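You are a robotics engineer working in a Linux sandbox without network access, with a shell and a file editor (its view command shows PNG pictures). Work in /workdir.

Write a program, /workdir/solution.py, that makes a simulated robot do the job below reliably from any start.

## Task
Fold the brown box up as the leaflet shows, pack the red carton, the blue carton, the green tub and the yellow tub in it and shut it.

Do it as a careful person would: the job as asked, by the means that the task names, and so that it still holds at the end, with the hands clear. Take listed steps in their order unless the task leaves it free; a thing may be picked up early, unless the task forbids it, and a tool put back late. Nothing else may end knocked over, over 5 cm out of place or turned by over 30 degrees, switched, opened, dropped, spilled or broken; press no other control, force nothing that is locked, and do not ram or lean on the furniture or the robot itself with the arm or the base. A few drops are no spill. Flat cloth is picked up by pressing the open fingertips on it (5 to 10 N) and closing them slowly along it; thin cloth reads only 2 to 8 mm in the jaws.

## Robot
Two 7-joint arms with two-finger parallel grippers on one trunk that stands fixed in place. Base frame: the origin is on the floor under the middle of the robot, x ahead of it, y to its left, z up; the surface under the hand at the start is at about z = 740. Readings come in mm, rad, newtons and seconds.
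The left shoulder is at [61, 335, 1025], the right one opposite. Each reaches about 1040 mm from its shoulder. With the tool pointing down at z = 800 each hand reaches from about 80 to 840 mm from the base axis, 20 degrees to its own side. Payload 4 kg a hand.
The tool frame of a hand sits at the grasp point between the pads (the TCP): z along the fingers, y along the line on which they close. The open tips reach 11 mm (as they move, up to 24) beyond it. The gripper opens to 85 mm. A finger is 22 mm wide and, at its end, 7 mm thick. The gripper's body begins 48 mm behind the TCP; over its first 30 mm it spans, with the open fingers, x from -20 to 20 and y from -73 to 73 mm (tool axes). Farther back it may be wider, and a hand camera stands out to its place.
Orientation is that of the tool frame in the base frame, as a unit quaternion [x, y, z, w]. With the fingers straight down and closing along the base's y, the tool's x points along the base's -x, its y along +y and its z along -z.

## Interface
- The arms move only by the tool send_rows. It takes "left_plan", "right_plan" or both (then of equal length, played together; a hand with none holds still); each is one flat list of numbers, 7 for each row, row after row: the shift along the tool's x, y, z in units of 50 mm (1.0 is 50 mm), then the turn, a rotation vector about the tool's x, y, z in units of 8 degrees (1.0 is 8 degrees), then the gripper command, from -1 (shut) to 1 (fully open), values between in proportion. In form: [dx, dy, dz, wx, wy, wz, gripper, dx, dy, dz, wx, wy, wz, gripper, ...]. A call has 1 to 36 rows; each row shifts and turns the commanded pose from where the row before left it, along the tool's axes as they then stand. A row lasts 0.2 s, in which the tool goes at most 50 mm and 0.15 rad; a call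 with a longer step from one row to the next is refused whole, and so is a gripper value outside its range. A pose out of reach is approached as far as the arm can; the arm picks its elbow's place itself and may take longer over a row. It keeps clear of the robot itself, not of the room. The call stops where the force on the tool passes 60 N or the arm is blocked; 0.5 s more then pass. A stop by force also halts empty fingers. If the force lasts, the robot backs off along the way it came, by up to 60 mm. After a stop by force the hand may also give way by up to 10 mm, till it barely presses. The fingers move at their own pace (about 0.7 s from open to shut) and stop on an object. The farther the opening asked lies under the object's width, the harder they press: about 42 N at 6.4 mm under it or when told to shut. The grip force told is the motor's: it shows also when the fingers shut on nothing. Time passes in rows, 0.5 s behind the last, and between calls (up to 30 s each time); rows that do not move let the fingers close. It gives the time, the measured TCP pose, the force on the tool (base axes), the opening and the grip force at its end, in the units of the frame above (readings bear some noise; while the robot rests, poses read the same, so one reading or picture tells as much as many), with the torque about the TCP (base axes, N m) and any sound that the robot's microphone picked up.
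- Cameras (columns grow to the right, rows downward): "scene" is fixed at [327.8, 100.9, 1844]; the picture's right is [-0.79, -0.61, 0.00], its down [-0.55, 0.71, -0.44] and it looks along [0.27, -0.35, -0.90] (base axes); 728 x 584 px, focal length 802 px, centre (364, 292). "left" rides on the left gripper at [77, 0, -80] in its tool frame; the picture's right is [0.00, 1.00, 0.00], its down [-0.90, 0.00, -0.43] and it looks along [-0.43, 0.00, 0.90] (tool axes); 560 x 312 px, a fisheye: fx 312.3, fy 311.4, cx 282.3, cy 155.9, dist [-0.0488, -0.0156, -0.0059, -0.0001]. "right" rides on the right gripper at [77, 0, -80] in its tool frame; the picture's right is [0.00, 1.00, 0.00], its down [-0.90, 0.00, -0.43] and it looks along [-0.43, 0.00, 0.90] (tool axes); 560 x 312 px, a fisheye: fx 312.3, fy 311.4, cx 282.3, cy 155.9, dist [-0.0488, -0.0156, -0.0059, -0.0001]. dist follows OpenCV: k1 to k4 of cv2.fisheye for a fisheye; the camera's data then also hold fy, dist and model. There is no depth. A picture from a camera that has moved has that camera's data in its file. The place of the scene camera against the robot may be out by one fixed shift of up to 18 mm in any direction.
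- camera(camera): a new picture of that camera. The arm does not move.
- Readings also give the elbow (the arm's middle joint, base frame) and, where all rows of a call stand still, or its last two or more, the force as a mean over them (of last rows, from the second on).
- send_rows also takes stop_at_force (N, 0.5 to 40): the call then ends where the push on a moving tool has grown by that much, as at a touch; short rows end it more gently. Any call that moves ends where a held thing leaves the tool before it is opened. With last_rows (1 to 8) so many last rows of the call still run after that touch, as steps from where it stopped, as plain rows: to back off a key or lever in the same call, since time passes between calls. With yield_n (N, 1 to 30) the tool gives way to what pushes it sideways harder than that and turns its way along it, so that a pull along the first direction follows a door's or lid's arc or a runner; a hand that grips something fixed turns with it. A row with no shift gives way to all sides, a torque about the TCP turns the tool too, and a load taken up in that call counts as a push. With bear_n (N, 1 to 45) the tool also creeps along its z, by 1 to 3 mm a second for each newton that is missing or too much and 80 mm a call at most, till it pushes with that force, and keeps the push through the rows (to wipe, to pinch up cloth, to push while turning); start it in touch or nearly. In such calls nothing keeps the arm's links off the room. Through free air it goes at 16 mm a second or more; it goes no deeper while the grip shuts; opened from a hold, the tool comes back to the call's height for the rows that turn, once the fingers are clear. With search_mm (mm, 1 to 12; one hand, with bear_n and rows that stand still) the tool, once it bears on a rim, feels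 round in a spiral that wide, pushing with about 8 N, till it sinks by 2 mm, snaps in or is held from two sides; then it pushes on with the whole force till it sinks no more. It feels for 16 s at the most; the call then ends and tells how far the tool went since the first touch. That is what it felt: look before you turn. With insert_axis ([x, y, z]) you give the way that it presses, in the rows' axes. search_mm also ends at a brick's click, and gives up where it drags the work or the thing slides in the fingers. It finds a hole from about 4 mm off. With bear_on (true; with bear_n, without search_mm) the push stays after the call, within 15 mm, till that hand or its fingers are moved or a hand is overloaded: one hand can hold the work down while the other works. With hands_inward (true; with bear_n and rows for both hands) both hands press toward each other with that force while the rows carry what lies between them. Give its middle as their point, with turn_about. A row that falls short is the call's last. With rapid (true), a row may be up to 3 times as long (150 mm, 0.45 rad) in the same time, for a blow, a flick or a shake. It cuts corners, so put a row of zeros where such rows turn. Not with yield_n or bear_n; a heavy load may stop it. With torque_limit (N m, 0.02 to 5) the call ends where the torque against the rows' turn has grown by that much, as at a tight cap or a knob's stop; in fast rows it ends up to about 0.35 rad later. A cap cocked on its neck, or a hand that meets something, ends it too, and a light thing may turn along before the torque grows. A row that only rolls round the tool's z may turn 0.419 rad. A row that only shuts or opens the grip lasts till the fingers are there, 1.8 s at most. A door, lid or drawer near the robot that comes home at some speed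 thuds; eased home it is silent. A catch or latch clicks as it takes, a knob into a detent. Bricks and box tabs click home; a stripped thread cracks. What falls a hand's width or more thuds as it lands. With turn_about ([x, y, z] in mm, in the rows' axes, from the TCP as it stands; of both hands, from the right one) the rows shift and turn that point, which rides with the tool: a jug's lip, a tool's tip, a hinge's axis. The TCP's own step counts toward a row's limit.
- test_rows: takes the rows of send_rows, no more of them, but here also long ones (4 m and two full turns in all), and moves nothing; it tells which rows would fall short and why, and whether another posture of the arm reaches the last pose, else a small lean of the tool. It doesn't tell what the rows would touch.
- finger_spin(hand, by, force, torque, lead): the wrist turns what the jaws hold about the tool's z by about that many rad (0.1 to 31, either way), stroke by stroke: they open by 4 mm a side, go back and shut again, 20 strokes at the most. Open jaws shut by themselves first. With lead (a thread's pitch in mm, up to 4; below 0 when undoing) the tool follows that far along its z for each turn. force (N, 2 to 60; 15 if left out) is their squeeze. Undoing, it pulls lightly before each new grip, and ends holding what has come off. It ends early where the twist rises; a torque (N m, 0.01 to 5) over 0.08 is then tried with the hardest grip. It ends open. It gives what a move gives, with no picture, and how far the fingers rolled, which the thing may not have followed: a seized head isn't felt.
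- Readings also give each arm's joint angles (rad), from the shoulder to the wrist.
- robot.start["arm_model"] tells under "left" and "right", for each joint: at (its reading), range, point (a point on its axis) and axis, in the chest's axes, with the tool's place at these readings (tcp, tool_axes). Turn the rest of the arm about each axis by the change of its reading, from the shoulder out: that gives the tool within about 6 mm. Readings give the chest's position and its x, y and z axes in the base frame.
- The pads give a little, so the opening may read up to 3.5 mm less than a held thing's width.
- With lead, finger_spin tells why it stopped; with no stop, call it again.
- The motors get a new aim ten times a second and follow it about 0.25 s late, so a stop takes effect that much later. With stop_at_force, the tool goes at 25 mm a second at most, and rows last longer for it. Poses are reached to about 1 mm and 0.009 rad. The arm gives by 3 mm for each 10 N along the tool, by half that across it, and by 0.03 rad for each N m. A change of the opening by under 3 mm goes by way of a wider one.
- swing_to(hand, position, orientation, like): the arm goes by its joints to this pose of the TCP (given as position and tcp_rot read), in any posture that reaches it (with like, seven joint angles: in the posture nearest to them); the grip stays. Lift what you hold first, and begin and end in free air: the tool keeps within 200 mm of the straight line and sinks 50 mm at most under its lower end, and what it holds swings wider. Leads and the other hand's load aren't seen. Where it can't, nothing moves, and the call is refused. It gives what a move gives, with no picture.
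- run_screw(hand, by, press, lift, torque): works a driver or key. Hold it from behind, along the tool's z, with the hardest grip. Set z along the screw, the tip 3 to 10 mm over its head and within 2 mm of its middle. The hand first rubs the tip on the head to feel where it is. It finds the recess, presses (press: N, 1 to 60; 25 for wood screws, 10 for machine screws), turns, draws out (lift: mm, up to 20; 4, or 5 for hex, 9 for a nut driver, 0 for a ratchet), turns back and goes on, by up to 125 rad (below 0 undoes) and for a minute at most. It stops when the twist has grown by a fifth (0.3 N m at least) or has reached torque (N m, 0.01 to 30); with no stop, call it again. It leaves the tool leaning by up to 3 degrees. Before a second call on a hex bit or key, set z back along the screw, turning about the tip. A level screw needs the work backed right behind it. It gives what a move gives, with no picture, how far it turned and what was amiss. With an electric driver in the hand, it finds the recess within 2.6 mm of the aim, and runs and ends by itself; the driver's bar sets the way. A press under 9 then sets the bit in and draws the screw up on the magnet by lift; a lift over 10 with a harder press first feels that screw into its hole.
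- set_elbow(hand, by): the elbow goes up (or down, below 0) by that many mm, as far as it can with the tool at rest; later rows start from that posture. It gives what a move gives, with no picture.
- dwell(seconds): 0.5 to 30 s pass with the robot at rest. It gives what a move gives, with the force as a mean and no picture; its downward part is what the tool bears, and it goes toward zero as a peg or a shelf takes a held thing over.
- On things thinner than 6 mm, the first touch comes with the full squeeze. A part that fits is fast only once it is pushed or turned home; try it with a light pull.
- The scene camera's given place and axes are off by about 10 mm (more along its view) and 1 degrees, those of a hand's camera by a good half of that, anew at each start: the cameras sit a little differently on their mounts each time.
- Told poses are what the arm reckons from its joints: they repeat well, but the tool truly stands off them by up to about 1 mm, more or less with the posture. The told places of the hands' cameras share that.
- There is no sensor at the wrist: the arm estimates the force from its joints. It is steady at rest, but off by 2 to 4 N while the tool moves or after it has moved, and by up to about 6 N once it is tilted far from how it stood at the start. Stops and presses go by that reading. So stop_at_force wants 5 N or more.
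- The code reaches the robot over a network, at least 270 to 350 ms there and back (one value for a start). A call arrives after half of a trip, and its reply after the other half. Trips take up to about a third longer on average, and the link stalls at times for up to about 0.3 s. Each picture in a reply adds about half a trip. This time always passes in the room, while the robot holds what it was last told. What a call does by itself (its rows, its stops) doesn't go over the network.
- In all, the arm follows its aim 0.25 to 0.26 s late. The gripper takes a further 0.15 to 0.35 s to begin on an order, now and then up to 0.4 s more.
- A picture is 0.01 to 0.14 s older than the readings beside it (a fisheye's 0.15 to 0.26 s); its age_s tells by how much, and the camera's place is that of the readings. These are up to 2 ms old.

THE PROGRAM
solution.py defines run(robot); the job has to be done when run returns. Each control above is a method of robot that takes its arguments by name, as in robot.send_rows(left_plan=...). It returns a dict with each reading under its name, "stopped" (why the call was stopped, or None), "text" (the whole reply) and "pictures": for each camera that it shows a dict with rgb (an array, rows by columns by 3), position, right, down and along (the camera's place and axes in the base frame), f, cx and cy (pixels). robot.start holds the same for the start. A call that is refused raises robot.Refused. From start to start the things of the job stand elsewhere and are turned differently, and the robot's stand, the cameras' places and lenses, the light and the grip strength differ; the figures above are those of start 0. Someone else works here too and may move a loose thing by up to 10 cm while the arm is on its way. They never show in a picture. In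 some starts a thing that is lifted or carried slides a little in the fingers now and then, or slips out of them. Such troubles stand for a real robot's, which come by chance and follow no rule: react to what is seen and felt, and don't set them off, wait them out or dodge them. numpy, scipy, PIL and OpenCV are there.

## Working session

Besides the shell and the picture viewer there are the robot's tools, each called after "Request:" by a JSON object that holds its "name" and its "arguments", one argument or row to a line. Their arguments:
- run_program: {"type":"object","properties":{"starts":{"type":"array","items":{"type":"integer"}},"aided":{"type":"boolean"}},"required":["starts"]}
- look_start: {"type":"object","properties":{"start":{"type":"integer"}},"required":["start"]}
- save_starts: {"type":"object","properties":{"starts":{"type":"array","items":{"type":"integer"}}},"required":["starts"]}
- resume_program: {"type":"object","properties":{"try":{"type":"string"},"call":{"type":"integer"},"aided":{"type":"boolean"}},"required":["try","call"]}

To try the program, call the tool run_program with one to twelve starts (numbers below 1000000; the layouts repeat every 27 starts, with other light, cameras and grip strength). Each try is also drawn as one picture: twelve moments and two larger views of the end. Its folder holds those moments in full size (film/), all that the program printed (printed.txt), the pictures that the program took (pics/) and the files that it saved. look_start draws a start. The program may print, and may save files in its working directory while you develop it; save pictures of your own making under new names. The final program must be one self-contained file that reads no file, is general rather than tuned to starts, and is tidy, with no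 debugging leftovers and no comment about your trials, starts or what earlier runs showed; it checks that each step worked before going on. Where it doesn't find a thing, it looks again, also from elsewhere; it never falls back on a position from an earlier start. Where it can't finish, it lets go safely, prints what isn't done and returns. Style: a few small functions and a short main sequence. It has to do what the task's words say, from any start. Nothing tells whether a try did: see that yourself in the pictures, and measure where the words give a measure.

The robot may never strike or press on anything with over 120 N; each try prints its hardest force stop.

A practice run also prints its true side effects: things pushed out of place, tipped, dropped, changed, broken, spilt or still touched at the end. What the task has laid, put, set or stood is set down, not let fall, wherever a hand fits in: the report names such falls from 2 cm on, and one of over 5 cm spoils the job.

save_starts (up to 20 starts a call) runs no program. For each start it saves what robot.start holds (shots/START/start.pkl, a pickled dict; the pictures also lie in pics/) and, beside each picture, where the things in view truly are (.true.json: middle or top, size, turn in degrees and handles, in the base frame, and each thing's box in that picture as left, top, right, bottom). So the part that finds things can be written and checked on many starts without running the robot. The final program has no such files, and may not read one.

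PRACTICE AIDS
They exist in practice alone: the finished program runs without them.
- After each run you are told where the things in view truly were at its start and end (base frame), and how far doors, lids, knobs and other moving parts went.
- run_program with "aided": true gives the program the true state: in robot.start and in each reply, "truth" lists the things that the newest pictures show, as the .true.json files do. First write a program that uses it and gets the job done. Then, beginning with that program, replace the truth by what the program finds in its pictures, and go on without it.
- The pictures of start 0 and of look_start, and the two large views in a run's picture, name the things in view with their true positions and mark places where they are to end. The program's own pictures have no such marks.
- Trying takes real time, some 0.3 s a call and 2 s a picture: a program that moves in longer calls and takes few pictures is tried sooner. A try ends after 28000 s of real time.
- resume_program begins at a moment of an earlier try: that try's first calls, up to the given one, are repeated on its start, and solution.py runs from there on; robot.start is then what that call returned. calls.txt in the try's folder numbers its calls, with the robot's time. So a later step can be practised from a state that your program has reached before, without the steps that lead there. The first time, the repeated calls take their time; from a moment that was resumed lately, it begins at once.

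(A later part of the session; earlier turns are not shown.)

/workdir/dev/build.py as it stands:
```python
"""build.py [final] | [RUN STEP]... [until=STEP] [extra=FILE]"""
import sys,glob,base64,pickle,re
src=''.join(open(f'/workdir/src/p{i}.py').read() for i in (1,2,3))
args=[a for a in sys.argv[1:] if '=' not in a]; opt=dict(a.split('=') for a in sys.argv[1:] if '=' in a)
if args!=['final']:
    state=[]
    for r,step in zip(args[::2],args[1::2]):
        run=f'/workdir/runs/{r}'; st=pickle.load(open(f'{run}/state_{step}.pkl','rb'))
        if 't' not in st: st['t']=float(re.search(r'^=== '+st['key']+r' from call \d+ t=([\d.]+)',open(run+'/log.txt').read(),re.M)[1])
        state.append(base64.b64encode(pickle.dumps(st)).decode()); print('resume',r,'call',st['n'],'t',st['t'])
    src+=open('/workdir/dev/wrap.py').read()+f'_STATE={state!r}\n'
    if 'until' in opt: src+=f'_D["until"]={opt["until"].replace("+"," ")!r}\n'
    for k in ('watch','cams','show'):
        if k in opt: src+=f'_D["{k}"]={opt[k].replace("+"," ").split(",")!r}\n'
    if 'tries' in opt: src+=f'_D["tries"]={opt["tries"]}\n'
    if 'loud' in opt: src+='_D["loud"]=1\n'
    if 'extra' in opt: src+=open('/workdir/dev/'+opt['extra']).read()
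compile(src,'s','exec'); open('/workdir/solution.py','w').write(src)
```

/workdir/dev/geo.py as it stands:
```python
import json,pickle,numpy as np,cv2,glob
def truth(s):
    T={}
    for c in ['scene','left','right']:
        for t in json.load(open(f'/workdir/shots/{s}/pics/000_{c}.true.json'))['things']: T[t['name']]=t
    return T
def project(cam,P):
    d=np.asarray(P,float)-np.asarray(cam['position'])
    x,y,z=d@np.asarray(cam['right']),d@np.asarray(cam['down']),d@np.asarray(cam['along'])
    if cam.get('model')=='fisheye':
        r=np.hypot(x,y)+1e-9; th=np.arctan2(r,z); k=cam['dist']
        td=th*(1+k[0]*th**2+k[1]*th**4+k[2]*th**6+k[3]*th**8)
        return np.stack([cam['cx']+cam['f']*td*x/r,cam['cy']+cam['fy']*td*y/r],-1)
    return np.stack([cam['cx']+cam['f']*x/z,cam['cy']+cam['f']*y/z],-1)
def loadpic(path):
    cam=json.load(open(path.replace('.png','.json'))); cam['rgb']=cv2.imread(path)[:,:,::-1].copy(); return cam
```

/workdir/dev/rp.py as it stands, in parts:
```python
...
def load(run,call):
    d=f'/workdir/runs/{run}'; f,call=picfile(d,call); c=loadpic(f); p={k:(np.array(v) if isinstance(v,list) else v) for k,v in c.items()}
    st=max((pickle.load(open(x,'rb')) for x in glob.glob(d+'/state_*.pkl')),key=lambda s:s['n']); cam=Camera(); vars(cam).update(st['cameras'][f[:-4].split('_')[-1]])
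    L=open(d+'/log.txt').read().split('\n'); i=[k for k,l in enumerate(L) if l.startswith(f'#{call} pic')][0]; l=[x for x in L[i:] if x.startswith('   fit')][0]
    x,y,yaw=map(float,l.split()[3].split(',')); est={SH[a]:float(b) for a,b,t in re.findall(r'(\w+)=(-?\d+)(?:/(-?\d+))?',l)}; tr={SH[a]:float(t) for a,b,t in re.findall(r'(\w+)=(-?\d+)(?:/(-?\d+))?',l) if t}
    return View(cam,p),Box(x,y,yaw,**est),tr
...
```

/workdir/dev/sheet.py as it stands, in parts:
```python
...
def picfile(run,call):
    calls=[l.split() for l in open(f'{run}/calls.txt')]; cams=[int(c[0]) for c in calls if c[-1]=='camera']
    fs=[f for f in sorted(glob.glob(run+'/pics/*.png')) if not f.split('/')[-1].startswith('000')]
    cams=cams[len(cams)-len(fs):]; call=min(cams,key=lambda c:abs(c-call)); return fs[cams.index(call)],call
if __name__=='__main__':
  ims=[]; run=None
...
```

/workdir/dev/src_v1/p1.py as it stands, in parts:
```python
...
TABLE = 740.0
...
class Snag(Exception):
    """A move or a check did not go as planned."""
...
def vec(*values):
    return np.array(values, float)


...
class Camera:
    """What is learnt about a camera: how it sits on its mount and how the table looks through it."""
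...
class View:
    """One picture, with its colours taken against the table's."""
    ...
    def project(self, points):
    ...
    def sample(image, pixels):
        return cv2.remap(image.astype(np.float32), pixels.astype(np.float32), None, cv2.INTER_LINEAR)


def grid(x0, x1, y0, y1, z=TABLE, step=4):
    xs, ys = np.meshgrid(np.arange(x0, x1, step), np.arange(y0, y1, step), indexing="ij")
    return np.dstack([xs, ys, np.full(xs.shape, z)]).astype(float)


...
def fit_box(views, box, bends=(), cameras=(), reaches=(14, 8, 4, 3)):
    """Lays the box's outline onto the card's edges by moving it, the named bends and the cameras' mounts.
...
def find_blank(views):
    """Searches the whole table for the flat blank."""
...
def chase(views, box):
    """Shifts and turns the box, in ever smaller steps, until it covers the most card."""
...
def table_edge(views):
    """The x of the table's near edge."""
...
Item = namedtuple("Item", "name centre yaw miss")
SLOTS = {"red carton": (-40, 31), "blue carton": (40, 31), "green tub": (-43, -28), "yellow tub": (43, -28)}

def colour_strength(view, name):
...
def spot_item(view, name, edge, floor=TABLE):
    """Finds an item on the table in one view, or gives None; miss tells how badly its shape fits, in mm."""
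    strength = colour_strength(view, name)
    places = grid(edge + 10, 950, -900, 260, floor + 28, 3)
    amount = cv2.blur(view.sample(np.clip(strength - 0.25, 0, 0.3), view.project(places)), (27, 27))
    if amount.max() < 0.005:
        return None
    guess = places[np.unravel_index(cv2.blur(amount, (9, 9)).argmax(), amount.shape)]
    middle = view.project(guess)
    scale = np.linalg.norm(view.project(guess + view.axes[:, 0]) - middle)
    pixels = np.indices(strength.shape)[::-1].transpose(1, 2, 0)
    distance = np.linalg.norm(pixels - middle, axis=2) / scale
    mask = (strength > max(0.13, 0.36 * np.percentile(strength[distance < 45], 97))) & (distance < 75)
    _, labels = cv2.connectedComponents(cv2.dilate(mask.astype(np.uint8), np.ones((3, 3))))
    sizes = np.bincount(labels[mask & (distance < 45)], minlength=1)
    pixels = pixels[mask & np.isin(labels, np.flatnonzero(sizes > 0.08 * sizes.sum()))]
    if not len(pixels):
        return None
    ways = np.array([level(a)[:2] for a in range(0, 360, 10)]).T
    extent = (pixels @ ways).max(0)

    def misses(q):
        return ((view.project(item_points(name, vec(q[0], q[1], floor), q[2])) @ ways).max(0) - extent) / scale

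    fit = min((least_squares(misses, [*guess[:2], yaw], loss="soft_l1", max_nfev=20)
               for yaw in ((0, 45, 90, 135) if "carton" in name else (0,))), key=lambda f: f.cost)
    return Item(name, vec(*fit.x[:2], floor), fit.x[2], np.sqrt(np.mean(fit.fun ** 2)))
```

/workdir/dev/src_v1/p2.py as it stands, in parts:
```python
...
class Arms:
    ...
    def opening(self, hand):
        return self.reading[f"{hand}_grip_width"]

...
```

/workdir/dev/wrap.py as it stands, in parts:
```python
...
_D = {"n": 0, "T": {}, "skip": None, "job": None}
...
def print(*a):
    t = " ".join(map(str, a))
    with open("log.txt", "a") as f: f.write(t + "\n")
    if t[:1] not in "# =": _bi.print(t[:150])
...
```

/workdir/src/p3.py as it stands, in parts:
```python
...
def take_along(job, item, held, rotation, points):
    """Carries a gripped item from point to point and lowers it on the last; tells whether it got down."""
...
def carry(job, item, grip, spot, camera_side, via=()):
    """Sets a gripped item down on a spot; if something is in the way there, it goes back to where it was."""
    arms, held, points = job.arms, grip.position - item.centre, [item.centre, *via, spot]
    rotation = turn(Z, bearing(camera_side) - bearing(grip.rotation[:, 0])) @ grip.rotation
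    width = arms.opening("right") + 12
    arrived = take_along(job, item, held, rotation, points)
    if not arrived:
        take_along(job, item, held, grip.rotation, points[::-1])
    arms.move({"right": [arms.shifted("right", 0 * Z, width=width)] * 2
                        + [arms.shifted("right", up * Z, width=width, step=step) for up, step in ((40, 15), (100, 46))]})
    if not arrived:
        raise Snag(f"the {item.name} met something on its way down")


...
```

View /workdir/v/a.png

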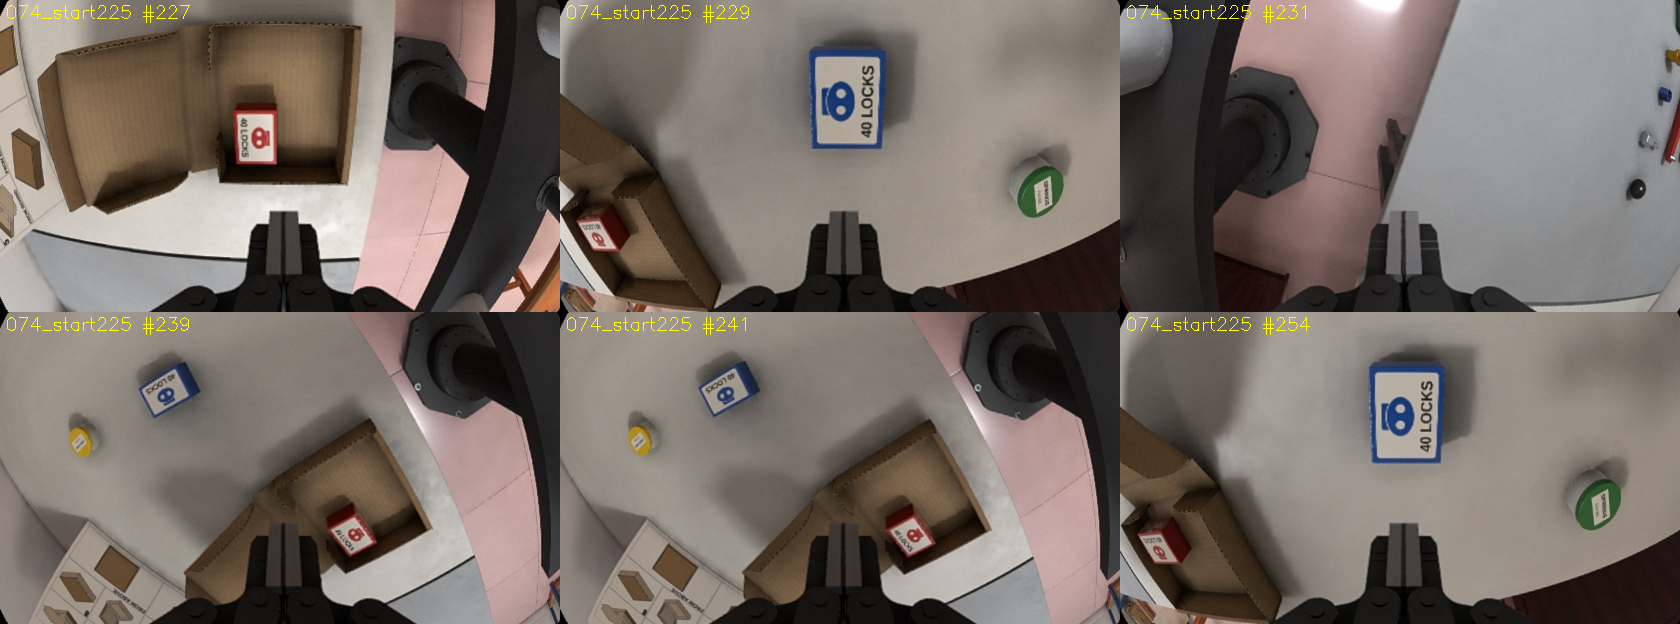

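```bash
cd /workdir; cat dev/rp.py | head -30; cat > dev/t6.py <<'E'
import sys,json,glob,cv2,numpy as np
sys.path.insert(0,'/workdir/dev')
from sheet import picfile
exec(''.join(open(f'/workdir/src/p{i}.py').read() for i in (1,2,3)))
np.set_printoptions(precision=1,suppress=True)
def pic(f):
    d=json.load(open(f.replace('.png','.json'))); d={k:(np.array(v) if isinstance(v,list) else v) for k,v in d.items()}; d['rgb']=cv2.imread(f)[...,::-1]; return d
if __name__=='__main__':
    run='/workdir/runs/074_start225'; cam=Camera()
    View(cam,pic([f for f in sorted(glob.glob(run+'/pics/*.png')) if '/000_' not in f][0]))
    for c in (229,254):
        v=View(cam,pic(picfile(run,c)[0])); print(c,spot_item(v,'blue carton',395))
E
python3 dev/t6.py
```

```text
"""helpers to replay pictures of a run with the logged state"""
import sys,re,pickle,glob; sys.path.insert(0,'/workdir/src')
from p1 import *
from geo import loadpic
from sheet import picfile
from t4 import draw
np.set_printoptions(precision=2,suppress=True,linewidth=200)
SH={(''.join(w[0] for w in n.split()) if ' ' in n else n):n for n in PANELS}
def load(run,call):
    d=f'/workdir/runs/{run}'; f,call=picfile(d,call); c=loadpic(f); p={k:(np.array(v) if isinstance(v,list) else v) for k,v in c.items()}
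    st=max((pickle.load(open(x,'rb')) for x in glob.glob(d+'/state_*.pkl')),key=lambda s:s['n']); cam=Camera(); vars(cam).update(st['cameras'][f[:-4].split('_')[-1]])
    L=open(d+'/log.txt').read().split('\n'); i=[k for k,l in enumerate(L) if l.startswith(f'#{call} pic')][0]; l=[x for x in L[i:] if x.startswith('   fit')][0]
    x,y,yaw=map(float,l.split()[3].split(',')); est={SH[a]:float(b) for a,b,t in re.findall(r'(\w+)=(-?\d+)(?:/(-?\d+))?',l)}; tr={SH[a]:float(t) for a,b,t in re.findall(r'(\w+)=(-?\d+)(?:/(-?\d+))?',l) if t}
    return View(cam,p),Box(x,y,yaw,**est),tr
def calls(run,pat): return [int(l.split()[0][1:]) for l in open(f'/workdir/runs/{run}/log.txt') if ' pic ' in l and pat in l]
229 Item(name='blue carton', centre=array([ 628. , -458.2,  740. ]), yaw=np.float64(167.50007575797846), miss=np.float64(1.397849637638641))
254 Item(name='blue carton', centre=array([ 628.3, -458.3,  740. ]), yaw=np.float64(-12.504162429146724), miss=np.float64(1.51177228036422))
```

```bash
cd /workdir; cat > dev/t7.py <<'E'
from t6 import *
run='/workdir/runs/074_start225'; cam=Camera()
fs=[f for f in sorted(glob.glob(run+'/pics/*.png')) if '/000_' not in f]
views=[View(cam,pic(f)) for f in fs[:4]]
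box=find_blank(views); cv=[View(cam,pic(f)) for f in fs[4:7]]
box,share=fit_box(cv,chase(cv,box),cameras=[cam],reaches=(24,14,8,4,3)); edge=table_edge(views); print(share,cam.mount,edge)
for c in (229,254):
    v=View(cam,pic(picfile(run,c)[0])); print(c,spot_item(v,'blue carton',edge))
    s=colour_strength(v,'blue carton'); places=grid(edge+10,950,-900,260,768,3)
    amount=cv2.blur(v.sample(np.clip(s-0.25,0,0.3),v.project(places)),(27,27))
    left=places[...,1]>0; print(amount[left].max(),amount[~left].max())
E
cd dev; python3 t7.py
```

```text
0.9951690821256038 [ 0.1 -7.1 -3.  -0.6 -0.1 -0.4] 384.0
229 Item(name='blue carton', centre=array([357.3, 344. , 740. ]), yaw=np.float64(108.2342003531357), miss=np.float64(23.25672450044957))
0.05943488 0.06080216
254 Item(name='blue carton', centre=array([ 633.4, -459.1,  740. ]), yaw=np.float64(167.82377446779904), miss=np.float64(1.4685031860981395))
0.051891886 0.061174184
```

```bash
cd /workdir; python3 - <<'E'
p='src/p1.py'; s=open(p).read()
old='''    amount = cv2.blur(view.sample(np.clip(strength - 0.25, 0, 0.3), view.project(places)), (27, 27))
'''
new='''    sight = view.picture["position"] - places
    steep = np.linalg.norm(sight[..., :2], axis=2) < 1.4 * sight[..., 2]
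    amount = cv2.blur(view.sample(np.clip(strength - 0.25, 0, 0.3), view.project(places)) * steep, (27, 27))
'''
assert old in s; open(p,'w').write(s.replace(old,new))
p='src/p3.py'; s=open(p).read()
old='''    width = arms.opening("right") + 12
    arrived = take_along(job, item, held, rotation, points)
    if not arrived:
        take_along(job, item, held, grip.rotation, points[::-1])
'''
new='''    width, arrived = arms.opening("right") + 12, False
    with suppress(Short):
        arrived = take_along(job, item, held, rotation, points)
    if not arrived:
        take_along(job, item, held, grip.rotation, [job.items[item.name].centre, *via, item.centre])
'''
assert old in s; s=s.replace(old,new)
s=s.replace('''"""Sets a gripped item down on a spot; if something is in the way there, it goes back to where it was."""''','''"""Sets a gripped item down on a spot; if it does not get there, it goes back to where it was."""''')
s=s.replace('''raise Snag(f"the {item.name} met something on its way down")''','''raise Snag(f"the {item.name} did not get down to its spot")''')
open(p,'w').write(s)
E
cat > dev/t8.py <<'E'
from t6 import *
import multiprocessing as mp
old={}; exec(open('/workdir/dev/src_v1/p1.py').read(),old)
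def one(run):
    cv2.setNumThreads(1)
    cam=Camera(); fs=[f for f in sorted(glob.glob(run+'/pics/*right.png')) if '/000_' not in f]
    views=[View(cam,pic(f)) for f in fs[:4]]
    box=find_blank(views); cv=[View(cam,pic(f)) for f in fs[4:7]]
    box,share=fit_box(cv,chase(cv,box),cameras=[cam],reaches=(24,14,8,4,3)); edge=table_edge(views)
    out=[]; same=0; stock=[]
    for n in SLOTS:
        a,b=(min((i for i in (f(v,n,edge) for v in views) if i),key=lambda i:i.miss) for f in (old['spot_item'],spot_item))
        if np.linalg.norm(a.centre-b.centre)>3: stock.append((n,a.centre,round(a.miss,1),b.centre,round(b.miss,1)))
    for f in fs[7:14]+fs[-18:-3]:
        v=View(cam,pic(f))
        for n in SLOTS:
            a,b=old['spot_item'](v,n,edge),spot_item(v,n,edge)
            if (a is None)==(b is None) and (a is None or np.linalg.norm(a.centre-b.centre)<3): same+=1; continue
            d=lambda i: None if i is None else (round(float(np.linalg.norm((i.centre-v.picture['position'])[:2])/(v.picture['position'][2]-768)),1),round(float(i.miss),1))
            out.append((n,d(a),d(b)))
    return run.split('/')[-1],stock,same,out
if __name__=='__main__':
    R=mp.Pool(6).map(one,sorted(glob.glob('/workdir/runs/07[14]_start*')))
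    for r,stock,same,out in R:
        if stock: print(r,'stock',stock)
    ch=[o for r in R for o in r[3]]; print('same',sum(r[2] for r in R),'changed',len(ch))
    print('good near ones lost',[o for o in ch if o[1] and o[1][0]<1.3 and o[1][1]<5])
    print('false far removed',sum(1 for o in ch if o[1] and o[1][1]>6 and (o[2] is None or o[2][1]<5)))
    print('newly bad',sum(1 for o in ch if o[2] and o[2][1]>6 and o[1] and o[1][1]<5))
    print('rescued',[o for o in ch if o[2] and o[2][1]<5 and o[1] and o[1][1]>6][:12])
E
cd dev; python3 t7.py | grep Item; time OMP_NUM_THREADS=1 python3 t8.py
```

```text
229 Item(name='blue carton', centre=array([ 633.2, -459. ,  740. ]), yaw=np.float64(-12.222049427944885), miss=np.float64(1.3518138541159868))
254 Item(name='blue carton', centre=array([ 633.4, -459.1,  740. ]), yaw=np.float64(167.82377446779904), miss=np.float64(1.4685031860981395))
same 1966 changed 146
good near ones lost []
false far removed 106
newly bad 0
rescued [('green tub', (5.0, 31.3), (1.0, 0.9))]
real	1m8.371s
user	2m4.821s
sys	0m8.334s
```

```bash
cd /workdir; cat > dev/x_far.py <<'E'
_carry0 = carry
def carry(job, item, grip, spot, *a):
    if not _D.get("once"):
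        _D["once"] = 1; spot = vec(980, -600, TABLE); a = a[:1]
    return _carry0(job, item, grip, spot, *a)
E
python3 dev/build.py 070_start58 pack_red_carton until=pack+blue+carton tries=4 extra=x_far.py
```

```text
resume 070_start58 call 225 t 601.0
```

Request:
{"name": "resume_program", "arguments": {
  "try": "070_start58",
  "call": 225,
  "aided": true
}}

```text
start 58: the program ran to its end; ended at 672 s after 33 calls; force stops 0; side effects: none; picture: runs/075_start58/film.png
truly, at the start (base frame, mm): brown box middle [624.0, -369.0, 741.0], turned -89.0 degrees; red carton middle [818.0, -115.0, 756.0], turned -120.0 degrees; brown box inside top [626.0, -369.0, 743.0], turned -89.0 degrees; blue carton middle [599.0, -7.0, 756.0], turned 117.0 degrees; green tub middle [629.0, -615.0, 756.0], turned -4.0 degrees; yellow tub middle [436.0, -528.0, 756.0], turned 18.0 degrees; brown box right front ear middle [519.0, -490.0, 741.0], turned to -0.0 degrees (shut 90.0, open 0.0); brown box right side middle [626.0, -489.0, 741.0], turned to 0.0 degrees (shut 90.0, open 0.0); brown box front wall middle [520.0, -371.0, 741.0], turned to -0.0 degrees (shut 90.0, open 0.0); brown box wall top middle [494.0, -371.0, 741.0], turned to -0.0 degrees (shut 90.0, open 0.0); brown box inner wall middle [469.0, -372.0, 741.0], turned to 0.0 degrees (shut 90.0, open 0.0); brown box left front ear middle [516.0, -252.0, 741.0], turned to -0.0 degrees (shut 90.0, open 0.0); brown box right back ear middle [730.0, -487.0, 741.0], turned to 0.0 degrees (shut 90.0, open 0.0); brown box left side middle [623.0, -250.0, 741.0], turned to 0.0 degrees (shut 90.0, open 0.0); brown box back wall middle [728.0, -368.0, 741.0], turned to -0.0 degrees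 (shut 90.0, open 0.0); brown box right lid wing middle [832.0, -476.0, 741.0], turned to 0.0 degrees (shut 90.0, open 0.0)
truly, at the end (base frame, mm): brown box middle [520.0, -162.0, 741.0], turned -91.0 degrees; red carton middle [551.0, -122.0, 759.0], turned -91.0 degrees; brown box inside top [522.0, -162.0, 743.0], turned -91.0 degrees; blue carton middle [572.0, -721.0, 756.0], turned 53.0 degrees; green tub middle [629.0, -615.0, 756.0], turned -4.0 degrees; yellow tub middle [436.0, -528.0, 756.0], turned 18.0 degrees; brown box wall top middle [442.0, -161.0, 786.0], turned to 91.7 degrees (shut 90.0, open 0.0); brown box right lid wing middle [689.0, -254.0, 827.0], turned to 100.7 degrees (shut 90.0, open 0.0); brown box lid flap middle [755.0, -167.0, 881.0], turned to 52.1 degrees (shut 90.0, open 0.0); brown box right side middle [518.0, -258.0, 764.0], turned to 90.5 degrees (shut 90.0, open 0.0); brown box inner wall middle [445.0, -161.0, 764.0], turned to 87.4 degrees (shut 90.0, open 0.0); brown box front wall middle [438.0, -161.0, 764.0], turned to 89.4 degrees (shut 90.0, open 0.0); brown box lid middle [699.0, -166.0, 812.0], turned to 16.1 degrees (shut 90.0, open 0.0); brown box right back ear middle [598.0, -235.0, 764.0], turned to 86.9 degrees (shut 90.0, open 0.0); brown box left lid wing middle [692.0, -77.0, 827.0], turned to 100.6 degrees (shut 90.0, open 0.0); brown box left side middle [522.0, -66.0, 764.0], turned to 90.4 degrees (shut 90.0, open 0.0)
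truly, parts that move: brown box right front ear turns from 90 (shut) to 0 (open) degrees: -0 at the start, -0 to -0 on the way, -0 at the end; brown box right side turns from 90 (shut) to 0 (open) degrees: 0 at the start, 0 to 90.5 on the way, 90.5 at the end; brown box front wall turns from 90 (shut) to 0 (open) degrees: -0 at the start, -0 to 89.4 on the way, 89.4 at the end; brown box wall top turns from 90 (shut) to 0 (open) degrees: -0 at the start, -0 to 91.7 on the way, 91.7 at the end; brown box inner wall turns from 90 (shut) to 0 (open) degrees: 0 at the start, 0 to 87.4 on the way, 87.4 at the end; brown box left front ear turns from 90 (shut) to 0 (open) degrees: -0 at the start, -0 to -0 on the way, -0 at the end; brown box right back ear turns from 90 (shut) to 0 (open) degrees: 0 at the start, 0 to 86.9 on the way, 86.9 at the end; brown box left side turns from 90 (shut) to 0 (open) degrees: 0 at the start, 0 to 90.5 on the way, 90.4 at the end
pack red carton: the red carton did not get down to its spot
end t= 671.6 calls 258
```

```bash
cd /workdir; cut -c1-170 runs/075_start58/log.txt | grep -v "pic \|swing\|fit "
```

```text
=== pack red carton from call 225 t=601.3 cpu=0
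   red carton [ 508.  -619.7] yaw 59 miss 1.8 err [-1.  -0.7] 1 tilt 0
#232 t=613.7 pack>pick_up Fr[ 5  3 -2] 
#234 t=619.3 pack>carry>carry>take_along er[-248   -8   -1] right hand out of reach, approached as far as the arm can: row 12 (row 12: joint 4 at its end (1 is at the sho
pack red carton: the red carton did not get down to its spot
   red carton [ 508.8 -620. ] yaw 59 miss 1.8 err [-0.2 -1. ] 1 tilt 0
   red carton [ 551.1 -121.3] yaw 91 miss 1.2 err [0.1 0.7] 2 tilt 0
end t= 671.6 calls 258
```

```bash
cd /workdir; python3 dev/build.py final; diff dev/final_v2.py solution.py; cp solution.py dev/final_v3.py; python3 -c "import solution"; grep -c "_D\[" solution.py
```

```text
398c398,400
<     amount = cv2.blur(view.sample(np.clip(strength - 0.25, 0, 0.3), view.project(places)), (27, 27))
---
>     sight = view.picture["position"] - places
>     steep = np.linalg.norm(sight[..., :2], axis=2) < 1.4 * sight[..., 2]
>     amount = cv2.blur(view.sample(np.clip(strength - 0.25, 0, 0.3), view.project(places)) * steep, (27, 27))
890c892
<     """Sets a gripped item down on a spot; if something is in the way there, it goes back to where it was."""
---
>     """Sets a gripped item down on a spot; if it does not get there, it goes back to where it was."""
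893,894c895,897
<     width = arms.opening("right") + 12
<     arrived = take_along(job, item, held, rotation, points)
---
>     width, arrived = arms.opening("right") + 12, False
>     with suppress(Short):
>         arrived = take_along(job, item, held, rotation, points)
896c899
<         take_along(job, item, held, grip.rotation, points[::-1])
---
>         take_along(job, item, held, grip.rotation, [job.items[item.name].centre, *via, item.centre])
900c903
<         raise Snag(f"the {item.name} met something on its way down")
---
>         raise Snag(f"the {item.name} did not get down to its spot")
0
```

Request:
{"name": "run_program", "arguments": {
  "starts": [240,241,242,1000,2024,3017,4005,5123,6150,7777,8419,9093],
  "aided": false
}}

```text
start 240: the program ran to its end; ended at 753 s after 292 calls; force stops 0; side effects: none; picture: runs/076_start240/film.png
truly, at the start (base frame, mm): brown box middle [532.0, -256.0, 741.0], turned -70.0 degrees; red carton middle [542.0, 70.0, 756.0], turned -172.0 degrees; brown box inside top [533.0, -256.0, 743.0], turned -70.0 degrees; blue carton middle [533.0, -17.0, 756.0], turned 80.0 degrees; green tub middle [554.0, -465.0, 756.0], turned -19.0 degrees; yellow tub middle [434.0, -546.0, 756.0], turned 141.0 degrees; brown box left front ear middle [390.0, -182.0, 741.0], turned to -0.0 degrees (shut 90.0, open 0.0); brown box left side middle [490.0, -145.0, 741.0], turned to 0.0 degrees (shut 90.0, open 0.0); brown box right front ear middle [473.0, -405.0, 741.0], turned to -0.0 degrees (shut 90.0, open 0.0); brown box right side middle [573.0, -368.0, 741.0], turned to 0.0 degrees (shut 90.0, open 0.0); brown box left back ear middle [587.0, -109.0, 741.0], turned to 0.0 degrees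 (shut 90.0, open 0.0); brown box front wall middle [434.0, -293.0, 741.0], turned to -0.0 degrees (shut 90.0, open 0.0); brown box wall top middle [410.0, -302.0, 741.0], turned to -0.0 degrees (shut 90.0, open 0.0); brown box inner wall middle [386.0, -311.0, 741.0], turned to 0.0 degrees (shut 90.0, open 0.0); brown box right back ear middle [670.0, -331.0, 741.0], turned to 0.0 degrees (shut 90.0, open 0.0); brown box back wall middle [629.0, -220.0, 741.0], turned to -0.0 degrees (shut 90.0, open 0.0)
truly, at the end (base frame, mm): brown box middle [457.0, -162.0, 741.0], turned -88.0 degrees; brown box inside top [459.0, -162.0, 743.0], turned -88.0 degrees; green tub middle [428.0, -119.0, 759.0], turned 13.0 degrees; brown box right side middle [461.0, -259.0, 764.0], turned to 90.3 degrees (shut 90.0, open 0.0); brown box right lid wing middle [465.0, -253.0, 768.0], turned to 94.3 degrees (shut 90.0, open 0.0); brown box right back ear middle [538.0, -231.0, 764.0], turned to 89.4 degrees (shut 90.0, open 0.0); brown box left side middle [454.0, -66.0, 764.0], turned to 90.5 degrees (shut 90.0, open 0.0); brown box left lid wing middle [458.0, -72.0, 768.0], turned to 94.5 degrees (shut 90.0, open 0.0); brown box lid middle [464.0, -162.0, 786.0], turned to 93.4 degrees (shut 90.0, open 0.0); brown box wall top middle [379.0, -165.0, 787.0], turned to 89.9 degrees (shut 90.0, open 0.0); brown box left back ear middle [533.0, -89.0, 764.0], turned to 89.4 degrees (shut 90.0, open 0.0); brown box back wall middle [540.0, -160.0, 764.0], turned to 87.3 degrees (shut 90.0, open 0.0); brown box lid flap middle [387.0, -165.0, 767.0], turned to 86.2 degrees (shut 90.0, open 0.0); brown box inner wall middle [382.0, -165.0, 764.0], turned to 89.2 degrees (shut 90.0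, open 0.0); brown box front wall middle [375.0, -165.0, 764.0], turned to 89.3 degrees (shut 90.0, open 0.0)
truly, parts that move: brown box left front ear turns from 90 (shut) to 0 (open) degrees: -0 at the start, -78.8 to 151 on the way, 89.6 at the end; brown box left side turns from 90 (shut) to 0 (open) degrees: 0 at the start, 0 to 161.4 on the way, 90.5 at the end; brown box right front ear turns from 90 (shut) to 0 (open) degrees: -0 at the start, -78.9 to 150.3 on the way, 89.6 at the end; brown box right side turns from 90 (shut) to 0 (open) degrees: 0 at the start, 0 to 161.7 on the way, 90.3 at the end; brown box left back ear turns from 90 (shut) to 0 (open) degrees: 0 at the start, -78.8 to 155.1 on the way, 89.4 at the end; brown box front wall turns from 90 (shut) to 0 (open) degrees: -0 at the start, -0 to 90.6 on the way, 89.3 at the end; brown box wall top turns from 90 (shut) to 0 (open) degrees: -0 at the start, -0 to 98.1 on the way, 89.9 at the end; brown box inner wall turns from 90 (shut) to 0 (open) degrees: 0 at the start, 0 to 104.8 on the way, 89.2 at the end
The box is folded, packed and shut.

start 241: the program ran to its end; ended at 807 s after 303 calls; force stops 0; side effects: none; picture: runs/076_start241/film.png
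truly, at the start (base frame, mm): brown box middle [570.0, -252.0, 741.0], turned -109.0 degrees; red carton middle [722.0, 71.0, 756.0], turned 98.0 degrees; brown box inside top [572.0, -253.0, 743.0], turned -109.0 degrees; blue carton middle [512.0, 4.0, 756.0], turned 84.0 degrees; green tub middle [629.0, -581.0, 756.0], turned 166.0 degrees; yellow tub middle [499.0, -447.0, 756.0], turned 37.0 degrees; brown box left front ear middle [509.0, -105.0, 741.0], turned to -0.0 degrees (shut 90.0, open 0.0); brown box right side middle [531.0, -365.0, 741.0], turned to 0.0 degrees (shut 90.0, open 0.0); brown box right front ear middle [431.0, -330.0, 741.0], turned to -0.0 degrees (shut 90.0, open 0.0); brown box left side middle [609.0, -139.0, 741.0], turned to 0.0 degrees (shut 90.0, open 0.0); brown box right back ear middle [630.0, -398.0, 741.0], turned to 0.0 degrees (shut 90.0, open 0.0); brown box inner wall middle [423.0, -201.0, 741.0], turned to 0.0 degrees (shut 90.0, open 0.0); brown box wall top middle [447.0, -209.0, 741.0], turned to -0.0 degrees (shut 90.0, open 0.0); brown box front wall middle [472.0, -218.0, 741.0], turned to -0.0 degrees (shut 90.0, open 0.0); brown box back wall middle [669.0, -286.0, 741.0], turned to -0.0 degrees (shut 90.0, open 0.0); brown box right lid wing middle [730.0, -423.0, 741.0], turned to 0.0 degrees (shut 90.0, open 0.0)
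truly, at the end (base frame, mm): brown box middle [458.0, -152.0, 741.0], turned -90.0 degrees; red carton middle [491.0, -114.0, 759.0], turned 91.0 degrees; brown box inside top [460.0, -152.0, 743.0], turned -90.0 degrees; green tub middle [428.0, -109.0, 759.0], turned -148.0 degrees; ball knob middle [665.0, 392.0, 754.0], turned -90.0 degrees; brown box right side middle [458.0, -248.0, 764.0], turned to 90.5 degrees (shut 90.0, open 0.0); brown box right lid wing middle [463.0, -243.0, 768.0], turned to 94.5 degrees (shut 90.0, open 0.0); brown box right back ear middle [537.0, -222.0, 764.0], turned to 89.4 degrees (shut 90.0, open 0.0); pivot pin middle [657.0, 462.0, 749.0], turned -90.0 degrees; brown box left side middle [457.0, -56.0, 764.0], turned to 90.5 degrees (shut 90.0, open 0.0); brown box left lid wing middle [462.0, -61.0, 768.0], turned to 94.3 degrees (shut 90.0, open 0.0); brown box left back ear middle [536.0, -81.0, 764.0], turned to 89.4 degrees (shut 90.0, open 0.0); brown box lid middle [465.0, -152.0, 785.0], turned to 93.5 degrees (shut 90.0, open 0.0); brown box wall top middle [379.0, -152.0, 786.0], turned to 90.6 degrees (shut 90.0, open 0.0); brown box back wall middle [541.0, -151.0, 764.0], turned to 87.3 degrees (shut 90.0, open 0.0); brown box lid flap middle [388.0, -152.0, 766.0], turned to 86.1 degrees (shut 90.0, open 0.0)
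truly, parts that move: brown box left front ear turns from 90 (shut) to 0 (open) degrees: -0 at the start, -78.8 to 153 on the way, 89.6 at the end; brown box right side turns from 90 (shut) to 0 (open) degrees: 0 at the start, 0 to 161.6 on the way, 90.5 at the end; brown box right front ear turns from 90 (shut) to 0 (open) degrees: -0 at the start, -78.9 to 154.9 on the way, 89.6 at the end; brown box left side turns from 90 (shut) to 0 (open) degrees: 0 at the start, 0 to 161.4 on the way, 90.5 at the end; brown box right back ear turns from 90 (shut) to 0 (open) degrees: 0 at the start, -78.8 to 155.3 on the way, 89.4 at the end; brown box inner wall turns from 90 (shut) to 0 (open) degrees: 0 at the start, 0 to 109 on the way, 88.5 at the end; brown box wall top turns from 90 (shut) to 0 (open) degrees: -0 at the start, -0 to 98.2 on the way, 90.6 at the end; brown box front wall turns from 90 (shut) to 0 (open) degrees: -0 at the start, -0 to 90.6 on the way, 89.3 at the end
The box is folded, packed and shut.

start 242: the program ran to its end; ended at 758 s after 297 calls; force stops 0; side effects: none; picture: runs/076_start242/film.png
truly, at the start (base frame, mm): brown box middle [518.0, -295.0, 741.0], turned -92.0 degrees; red carton middle [484.0, 19.0, 756.0], turned -141.0 degrees; brown box inside top [520.0, -295.0, 743.0], turned -92.0 degrees; blue carton middle [692.0, 101.0, 756.0], turned -176.0 degrees; green tub middle [399.0, -531.0, 756.0], turned 162.0 degrees; yellow tub middle [542.0, -518.0, 756.0], turned -107.0 degrees; brown box left side middle [523.0, -176.0, 741.0], turned to 0.0 degrees (shut 90.0, open 0.0); brown box left back ear middle [626.0, -180.0, 741.0], turned to 0.0 degrees (shut 90.0, open 0.0); brown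 box left front ear middle [416.0, -172.0, 741.0], turned to -0.0 degrees (shut 90.0, open 0.0); brown box right side middle [513.0, -414.0, 741.0], turned to 0.0 degrees (shut 90.0, open 0.0); brown box right front ear middle [407.0, -410.0, 741.0], turned to -0.0 degrees (shut 90.0, open 0.0); brown box left lid wing middle [728.0, -194.0, 741.0], turned to 0.0 degrees (shut 90.0, open 0.0); brown box back wall middle [622.0, -299.0, 741.0], turned to -0.0 degrees (shut 90.0, open 0.0); brown box front wall middle [414.0, -291.0, 741.0], turned to -0.0 degrees (shut 90.0, open 0.0); brown box wall top middle [388.0, -290.0, 741.0], turned to -0.0 degrees (shut 90.0, open 0.0); brown box right back ear middle [617.0, -418.0, 741.0], turned to 0.0 degrees (shut 90.0, open 0.0)
truly, at the end (base frame, mm): brown box middle [457.0, -150.0, 741.0], turned -90.0 degrees; brown box inside top [458.0, -150.0, 743.0], turned -90.0 degrees; ball knob middle [615.0, 392.0, 754.0], turned -90.0 degrees; brown box right side middle [456.0, -246.0, 764.0], turned to 90.3 degrees (shut 90.0, open 0.0); brown box right lid wing middle [460.0, -240.0, 768.0], turned to 94.6 degrees (shut 90.0, open 0.0); pivot pin middle [607.0, 462.0, 749.0], turned -90.0 degrees; brown box right back ear middle [535.0, -221.0, 764.0], turned to 89.4 degrees (shut 90.0, open 0.0); brown box left side middle [457.0, -53.0, 764.0], turned to 90.4 degrees (shut 90.0, open 0.0); brown box left lid wing middle [462.0, -59.0, 768.0], turned to 94.8 degrees (shut 90.0, open 0.0); brown box left back ear middle [536.0, -79.0, 764.0], turned to 89.4 degrees (shut 90.0, open 0.0); brown box lid middle [464.0, -150.0, 785.0], turned to 93.7 degrees (shut 90.0, open 0.0); red lever middle [675.0, 517.0, 756.0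], turned -93.0 degrees; brown box wall top middle [378.0, -149.0, 786.0], turned to 93.4 degrees (shut 90.0, open 0.0); brown box back wall middle [539.0, -150.0, 764.0], turned to 87.3 degrees (shut 90.0, open 0.0); brown box lid flap middle [386.0, -149.0, 766.0], turned to 85.9 degrees (shut 90.0, open 0.0); brown box inner wall middle [382.0, -149.0, 764.0], turned to 85.7 degrees (shut 90.0, open 0.0)
truly, parts that move: brown box left side turns from 90 (shut) to 0 (open) degrees: 0 at the start, 0 to 161.5 on the way, 90.4 at the end; brown box left back ear turns from 90 (shut) to 0 (open) degrees: 0 at the start, -78.9 to 155.6 on the way, 89.4 at the end; brown box left front ear turns from 90 (shut) to 0 (open) degrees: -0 at the start, -78.9 to 152.8 on the way, 89.6 at the end; brown box right side turns from 90 (shut) to 0 (open) degrees: 0 at the start, 0 to 161.6 on the way, 90.3 at the end; brown box right front ear turns from 90 (shut) to 0 (open) degrees: -0 at the start, -78.9 to 154.3 on the way, 89.6 at the end; brown box left lid wing turns from 90 (shut) to 0 (open) degrees: 0 at the start, 0 to 95.2 on the way, 94.8 at the end; brown box back wall turns from 90 (shut) to 0 (open) degrees: -0 at the start, -0.2 to 90.6 on the way, 87.3 at the end; brown box front wall turns from 90 (shut) to 0 (open) degrees: -0 at the start, -0 to 90.6 on the way, 89.4 at the end
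The box is folded, packed and shut.

start 1000: the program ran to its end; ended at 839 s after 327 calls; force stops 0; side effects: none; picture: runs/076_start1000/film.png
truly, at the start (base frame, mm): brown box middle [641.0, -179.0, 741.0], turned 122.0 degrees; red carton middle [507.0, 16.0, 756.0], turned 166.0 degrees; brown box inside top [640.0, -180.0, 743.0], turned 122.0 degrees; blue carton middle [426.0, -79.0, 756.0], turned 149.0 degrees; green tub middle [395.0, -467.0, 756.0], turned -100.0 degrees; yellow tub middle [584.0, -537.0, 756.0], turned -159.0 degrees; brown box right back ear middle [491.0, -132.0, 741.0], turned to 0.0 degrees (shut 90.0, open 0.0); brown box right lid wing middle [409.0, -195.0, 741.0], turned to 0.0 degrees (shut 90.0, open 0.0); brown box right side middle [579.0, -78.0, 741.0], turned to 0.0 degrees (shut 90.0, open 0.0); brown box left lid wing middle [524.0, -380.0, 741.0], turned to 0.0 degrees (shut 90.0, open 0.0); brown box lid flap middle [388.0, -336.0, 741.0], turned to 0.0 degrees (shut 90.0, open 0.0); brown box back wall middle [553.0, -234.0, 741.0], turned to -0.0 degrees (shut 90.0, open 0.0); brown box lid middle [469.0, -286.0, 741.0], turned to 0.0 degrees (shut 90.0, open 0.0); brown box right front ear middle [670.0, -22.0, 741.0], turned to -0.0 degrees (shut 90.0, open 0.0); brown box left back ear middle [616.0, -335.0, 741.0], turned to 0.0 degrees (shut 90.0, open 0.0)
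truly, at the end (base frame, mm): brown box middle [463.0, -148.0, 741.0], turned -93.0 degrees; red carton middle [498.0, -109.0, 759.0], turned 87.0 degrees; brown box inside top [465.0, -148.0, 743.0], turned -93.0 degrees; ball knob middle [665.0, 392.0, 754.0], turned -90.0 degrees; brown box right side middle [458.0, -244.0, 764.0], turned to 90.5 degrees (shut 90.0, open 0.0); brown box right lid wing middle [463.0, -238.0, 768.0], turned to 95.0 degrees (shut 90.0, open 0.0); brown box right back ear middle [538.0, -222.0, 764.0], turned to 89.4 degrees (shut 90.0, open 0.0); pivot pin middle [657.0, 462.0, 749.0], turned -90.0 degrees; brown box left side middle [467.0, -52.0, 764.0], turned to 90.4 degrees (shut 90.0, open 0.0); brown box left lid wing middle [471.0, -58.0, 768.0], turned to 94.7 degrees (shut 90.0, open 0.0); brown box left back ear middle [544.0, -81.0, 764.0], turned to 89.4 degrees (shut 90.0, open 0.0); brown box lid middle [470.0, -148.0, 785.0], turned to 93.9 degrees (shut 90.0, open 0.0); brown box wall top middle [384.0, -144.0, 786.0], turned to 91.5 degrees (shut 90.0, open 0.0); brown box back wall middle [545.0, -152.0, 764.0], turned to 87.3 degrees (shut 90.0, open 0.0); brown box lid flap middle [393.0, -145.0, 765.0], turned to 85.7 degrees (shut 90.0, open 0.0); brown box inner wall middle [388.0, -144.0, 764.0], turned to 87.6 degrees (shut 90.0, open 0.0)
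truly, parts that move: brown box right back ear turns from 90 (shut) to 0 (open) degrees: 0 at the start, -78.9 to 154.9 on the way, 89.4 at the end; brown box right lid wing turns from 90 (shut) to 0 (open) degrees: 0 at the start, 0 to 95.3 on the way, 95 at the end; brown box right side turns from 90 (shut) to 0 (open) degrees: 0 at the start, -0.1 to 161.6 on the way, 90.5 at the end; brown box left lid wing turns from 90 (shut) to 0 (open) degrees: 0 at the start, 0 to 95 on the way, 94.7 at the end; brown box lid flap turns from 90 (shut) to 0 (open) degrees: 0 at the start, 0 to 111.5 on the way, 85.7 at the end; brown box back wall turns from 90 (shut) to 0 (open) degrees: -0 at the start, -0.2 to 90.5 on the way, 87.3 at the end; brown box lid turns from 90 (shut) to 0 (open) degrees: 0 at the start, -0.3 to 93.9 on the way, 93.9 at the end; brown box right front ear turns from 90 (shut) to 0 (open) degrees: -0 at the start, -78.9 to 153.7 on the way, 89.6 at the end
The box is folded, packed and shut.

start 2024: the program ran to its end; ended at 767 s after 296 calls; force stops 0; side effects: none; picture: runs/076_start2024/film.png
truly, at the start (base frame, mm): brown box middle [518.0, -295.0, 741.0], turned -92.0 degrees; red carton middle [484.0, 19.0, 756.0], turned -141.0 degrees; brown box inside top [520.0, -295.0, 743.0], turned -92.0 degrees; blue carton middle [691.0, 101.0, 756.0], turned -176.0 degrees; green tub middle [399.0, -531.0, 756.0], turned 162.0 degrees; yellow tub middle [542.0, -518.0, 756.0], turned -107.0 degrees; brown box right side middle [513.0, -414.0, 741.0], turned to 0.0 degrees (shut 90.0, open 0.0); brown box right front ear middle [407.0, -410.0, 741.0], turned to -0.0 degrees (shut 90.0, open 0.0); brown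 box right back ear middle [617.0, -418.0, 741.0], turned to 0.0 degrees (shut 90.0, open 0.0); brown box left front ear middle [416.0, -172.0, 741.0], turned to -0.0 degrees (shut 90.0, open 0.0); brown box right lid wing middle [720.0, -412.0, 741.0], turned to 0.0 degrees (shut 90.0, open 0.0); brown box front wall middle [414.0, -291.0, 741.0], turned to -0.0 degrees (shut 90.0, open 0.0); brown box left side middle [523.0, -176.0, 741.0], turned to 0.0 degrees (shut 90.0, open 0.0); brown box back wall middle [622.0, -299.0, 741.0], turned to -0.0 degrees (shut 90.0, open 0.0); brown box wall top middle [388.0, -290.0, 741.0], turned to -0.0 degrees (shut 90.0, open 0.0); brown box inner wall middle [362.0, -289.0, 741.0], turned to 0.0 degrees (shut 90.0, open 0.0)
truly, at the end (base frame, mm): brown box middle [450.0, -153.0, 741.0], turned -91.0 degrees; brown box inside top [452.0, -153.0, 743.0], turned -91.0 degrees; ball knob middle [615.0, 392.0, 754.0], turned -90.0 degrees; brown box right side middle [449.0, -249.0, 764.0], turned to 90.5 degrees (shut 90.0, open 0.0); brown box right lid wing middle [454.0, -243.0, 768.0], turned to 94.7 degrees (shut 90.0, open 0.0); pivot pin middle [607.0, 462.0, 749.0], turned -90.0 degrees; brown box right back ear middle [528.0, -224.0, 764.0], turned to 89.4 degrees (shut 90.0, open 0.0); brown box left side middle [451.0, -56.0, 764.0], turned to 90.5 degrees (shut 90.0, open 0.0); brown box left lid wing middle [456.0, -62.0, 768.0], turned to 95.2 degrees (shut 90.0, open 0.0); brown box left back ear middle [530.0, -83.0, 764.0], turned to 89.4 degrees (shut 90.0, open 0.0); brown box lid middle [458.0, -153.0, 786.0], turned to 93.4 degrees (shut 90.0, open 0.0); brown box wall top middle [372.0, -152.0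, 787.0], turned to 90.2 degrees (shut 90.0, open 0.0); red lever middle [675.0, 517.0, 756.0], turned -93.0 degrees; brown box back wall middle [533.0, -153.0, 764.0], turned to 87.3 degrees (shut 90.0, open 0.0); brown box lid flap middle [380.0, -152.0, 767.0], turned to 86.2 degrees (shut 90.0, open 0.0); brown box inner wall middle [376.0, -152.0, 764.0], turned to 88.9 degrees (shut 90.0, open 0.0)
truly, parts that move: brown box right side turns from 90 (shut) to 0 (open) degrees: 0 at the start, 0 to 161.7 on the way, 90.5 at the end; brown box right front ear turns from 90 (shut) to 0 (open) degrees: -0 at the start, -78.9 to 151.1 on the way, 89.6 at the end; brown box right back ear turns from 90 (shut) to 0 (open) degrees: 0 at the start, -78.9 to 155 on the way, 89.4 at the end; brown box left front ear turns from 90 (shut) to 0 (open) degrees: -0 at the start, -78.9 to 151.7 on the way, 89.6 at the end; brown box right lid wing turns from 90 (shut) to 0 (open) degrees: 0 at the start, 0 to 95.2 on the way, 94.7 at the end; brown box front wall turns from 90 (shut) to 0 (open) degrees: -0 at the start, -0 to 90.6 on the way, 89.3 at the end; brown box left side turns from 90 (shut) to 0 (open) degrees: 0 at the start, 0 to 161.5 on the way, 90.5 at the end; brown box back wall turns from 90 (shut) to 0 (open) degrees: -0 at the start, -0.2 to 90.6 on the way, 87.3 at the end
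The box is folded, packed and shut.

start 3017: the program ran to its end; ended at 865 s after 332 calls; force stops 0; side effects: none; picture: runs/076_start3017/film.png
truly, at the start (base frame, mm): brown box middle [595.0, -339.0, 741.0], turned 22.0 degrees; red carton middle [360.0, -88.0, 756.0], turned 77.0 degrees; brown box inside top [594.0, -337.0, 743.0], turned 22.0 degrees; blue carton middle [450.0, 30.0, 756.0], turned -13.0 degrees; green tub middle [413.0, -490.0, 756.0], turned -164.0 degrees; yellow tub middle [556.0, -616.0, 756.0], turned -27.0 degrees; brown box lid flap middle [486.0, -62.0, 741.0], turned to 0.0 degrees (shut 90.0, open 0.0); brown box lid middle [521.0, -150.0, 741.0], turned to 0.0 degrees (shut 90.0, open 0.0); brown box left side middle [484.0, -382.0, 741.0], turned to 0.0 degrees (shut 90.0, open 0.0); brown box left lid wing middle [418.0, -187.0, 741.0], turned to 0.0 degrees (shut 90.0, open 0.0); brown box left front ear middle [523.0, -482.0, 741.0], turned to -0.0 degrees (shut 90.0, open 0.0); brown box left back ear middle [446.0, -286.0, 741.0], turned to 0.0 degrees (shut 90.0, open 0.0); brown box right lid wing middle [621.0, -107.0, 741.0], turned to 0.0 degrees (shut 90.0, open 0.0); brown box back wall middle [557.0, -242.0, 741.0], turned to -0.0 degrees (shut 90.0, open 0.0); brown box front wall middle [633.0, -436.0, 741.0], turned to -0.0 degrees (shut 90.0, open 0.0); brown box right back ear middle [668.0, -199.0, 741.0], turned to 0.0 degrees (shut 90.0, open 0.0)
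truly, at the end (base frame, mm): brown box middle [452.0, -154.0, 741.0], turned -90.0 degrees; red carton middle [483.0, -117.0, 759.0], turned -89.0 degrees; brown box inside top [454.0, -154.0, 743.0], turned -90.0 degrees; green tub middle [423.0, -112.0, 759.0], turned -102.0 degrees; ball knob middle [615.0, 342.0, 754.0], turned -90.0 degrees; brown box right side middle [452.0, -250.0, 764.0], turned to 90.5 degrees (shut 90.0, open 0.0); brown box right lid wing middle [456.0, -244.0, 768.0], turned to 94.8 degrees (shut 90.0, open 0.0); brown box right back ear middle [530.0, -225.0, 764.0], turned to 89.4 degrees (shut 90.0, open 0.0); brown box left side middle [453.0, -57.0, 764.0], turned to 90.4 degrees (shut 90.0, open 0.0); brown box left lid wing middle [457.0, -63.0, 768.0], turned to 94.6 degrees (shut 90.0, open 0.0); brown box left back ear middle [531.0, -83.0, 764.0], turned to 89.4 degrees (shut 90.0, open 0.0); brown box lid middle [459.0, -154.0, 786.0], turned to 93.4 degrees (shut 90.0, open 0.0); brown box wall top middle [374.0, -153.0, 786.0], turned to 91.5 degrees (shut 90.0, open 0.0); brown box back wall middle [535.0, -154.0, 764.0], turned to 87.3 degrees (shut 90.0, open 0.0); brown box lid flap middle [382.0, -153.0, 766.0], turned to 86.1 degrees (shut 90.0, open 0.0); brown box inner wall middle [377.0, -153.0, 764.0], turned to 87.6 degrees (shut 90.0, open 0.0)
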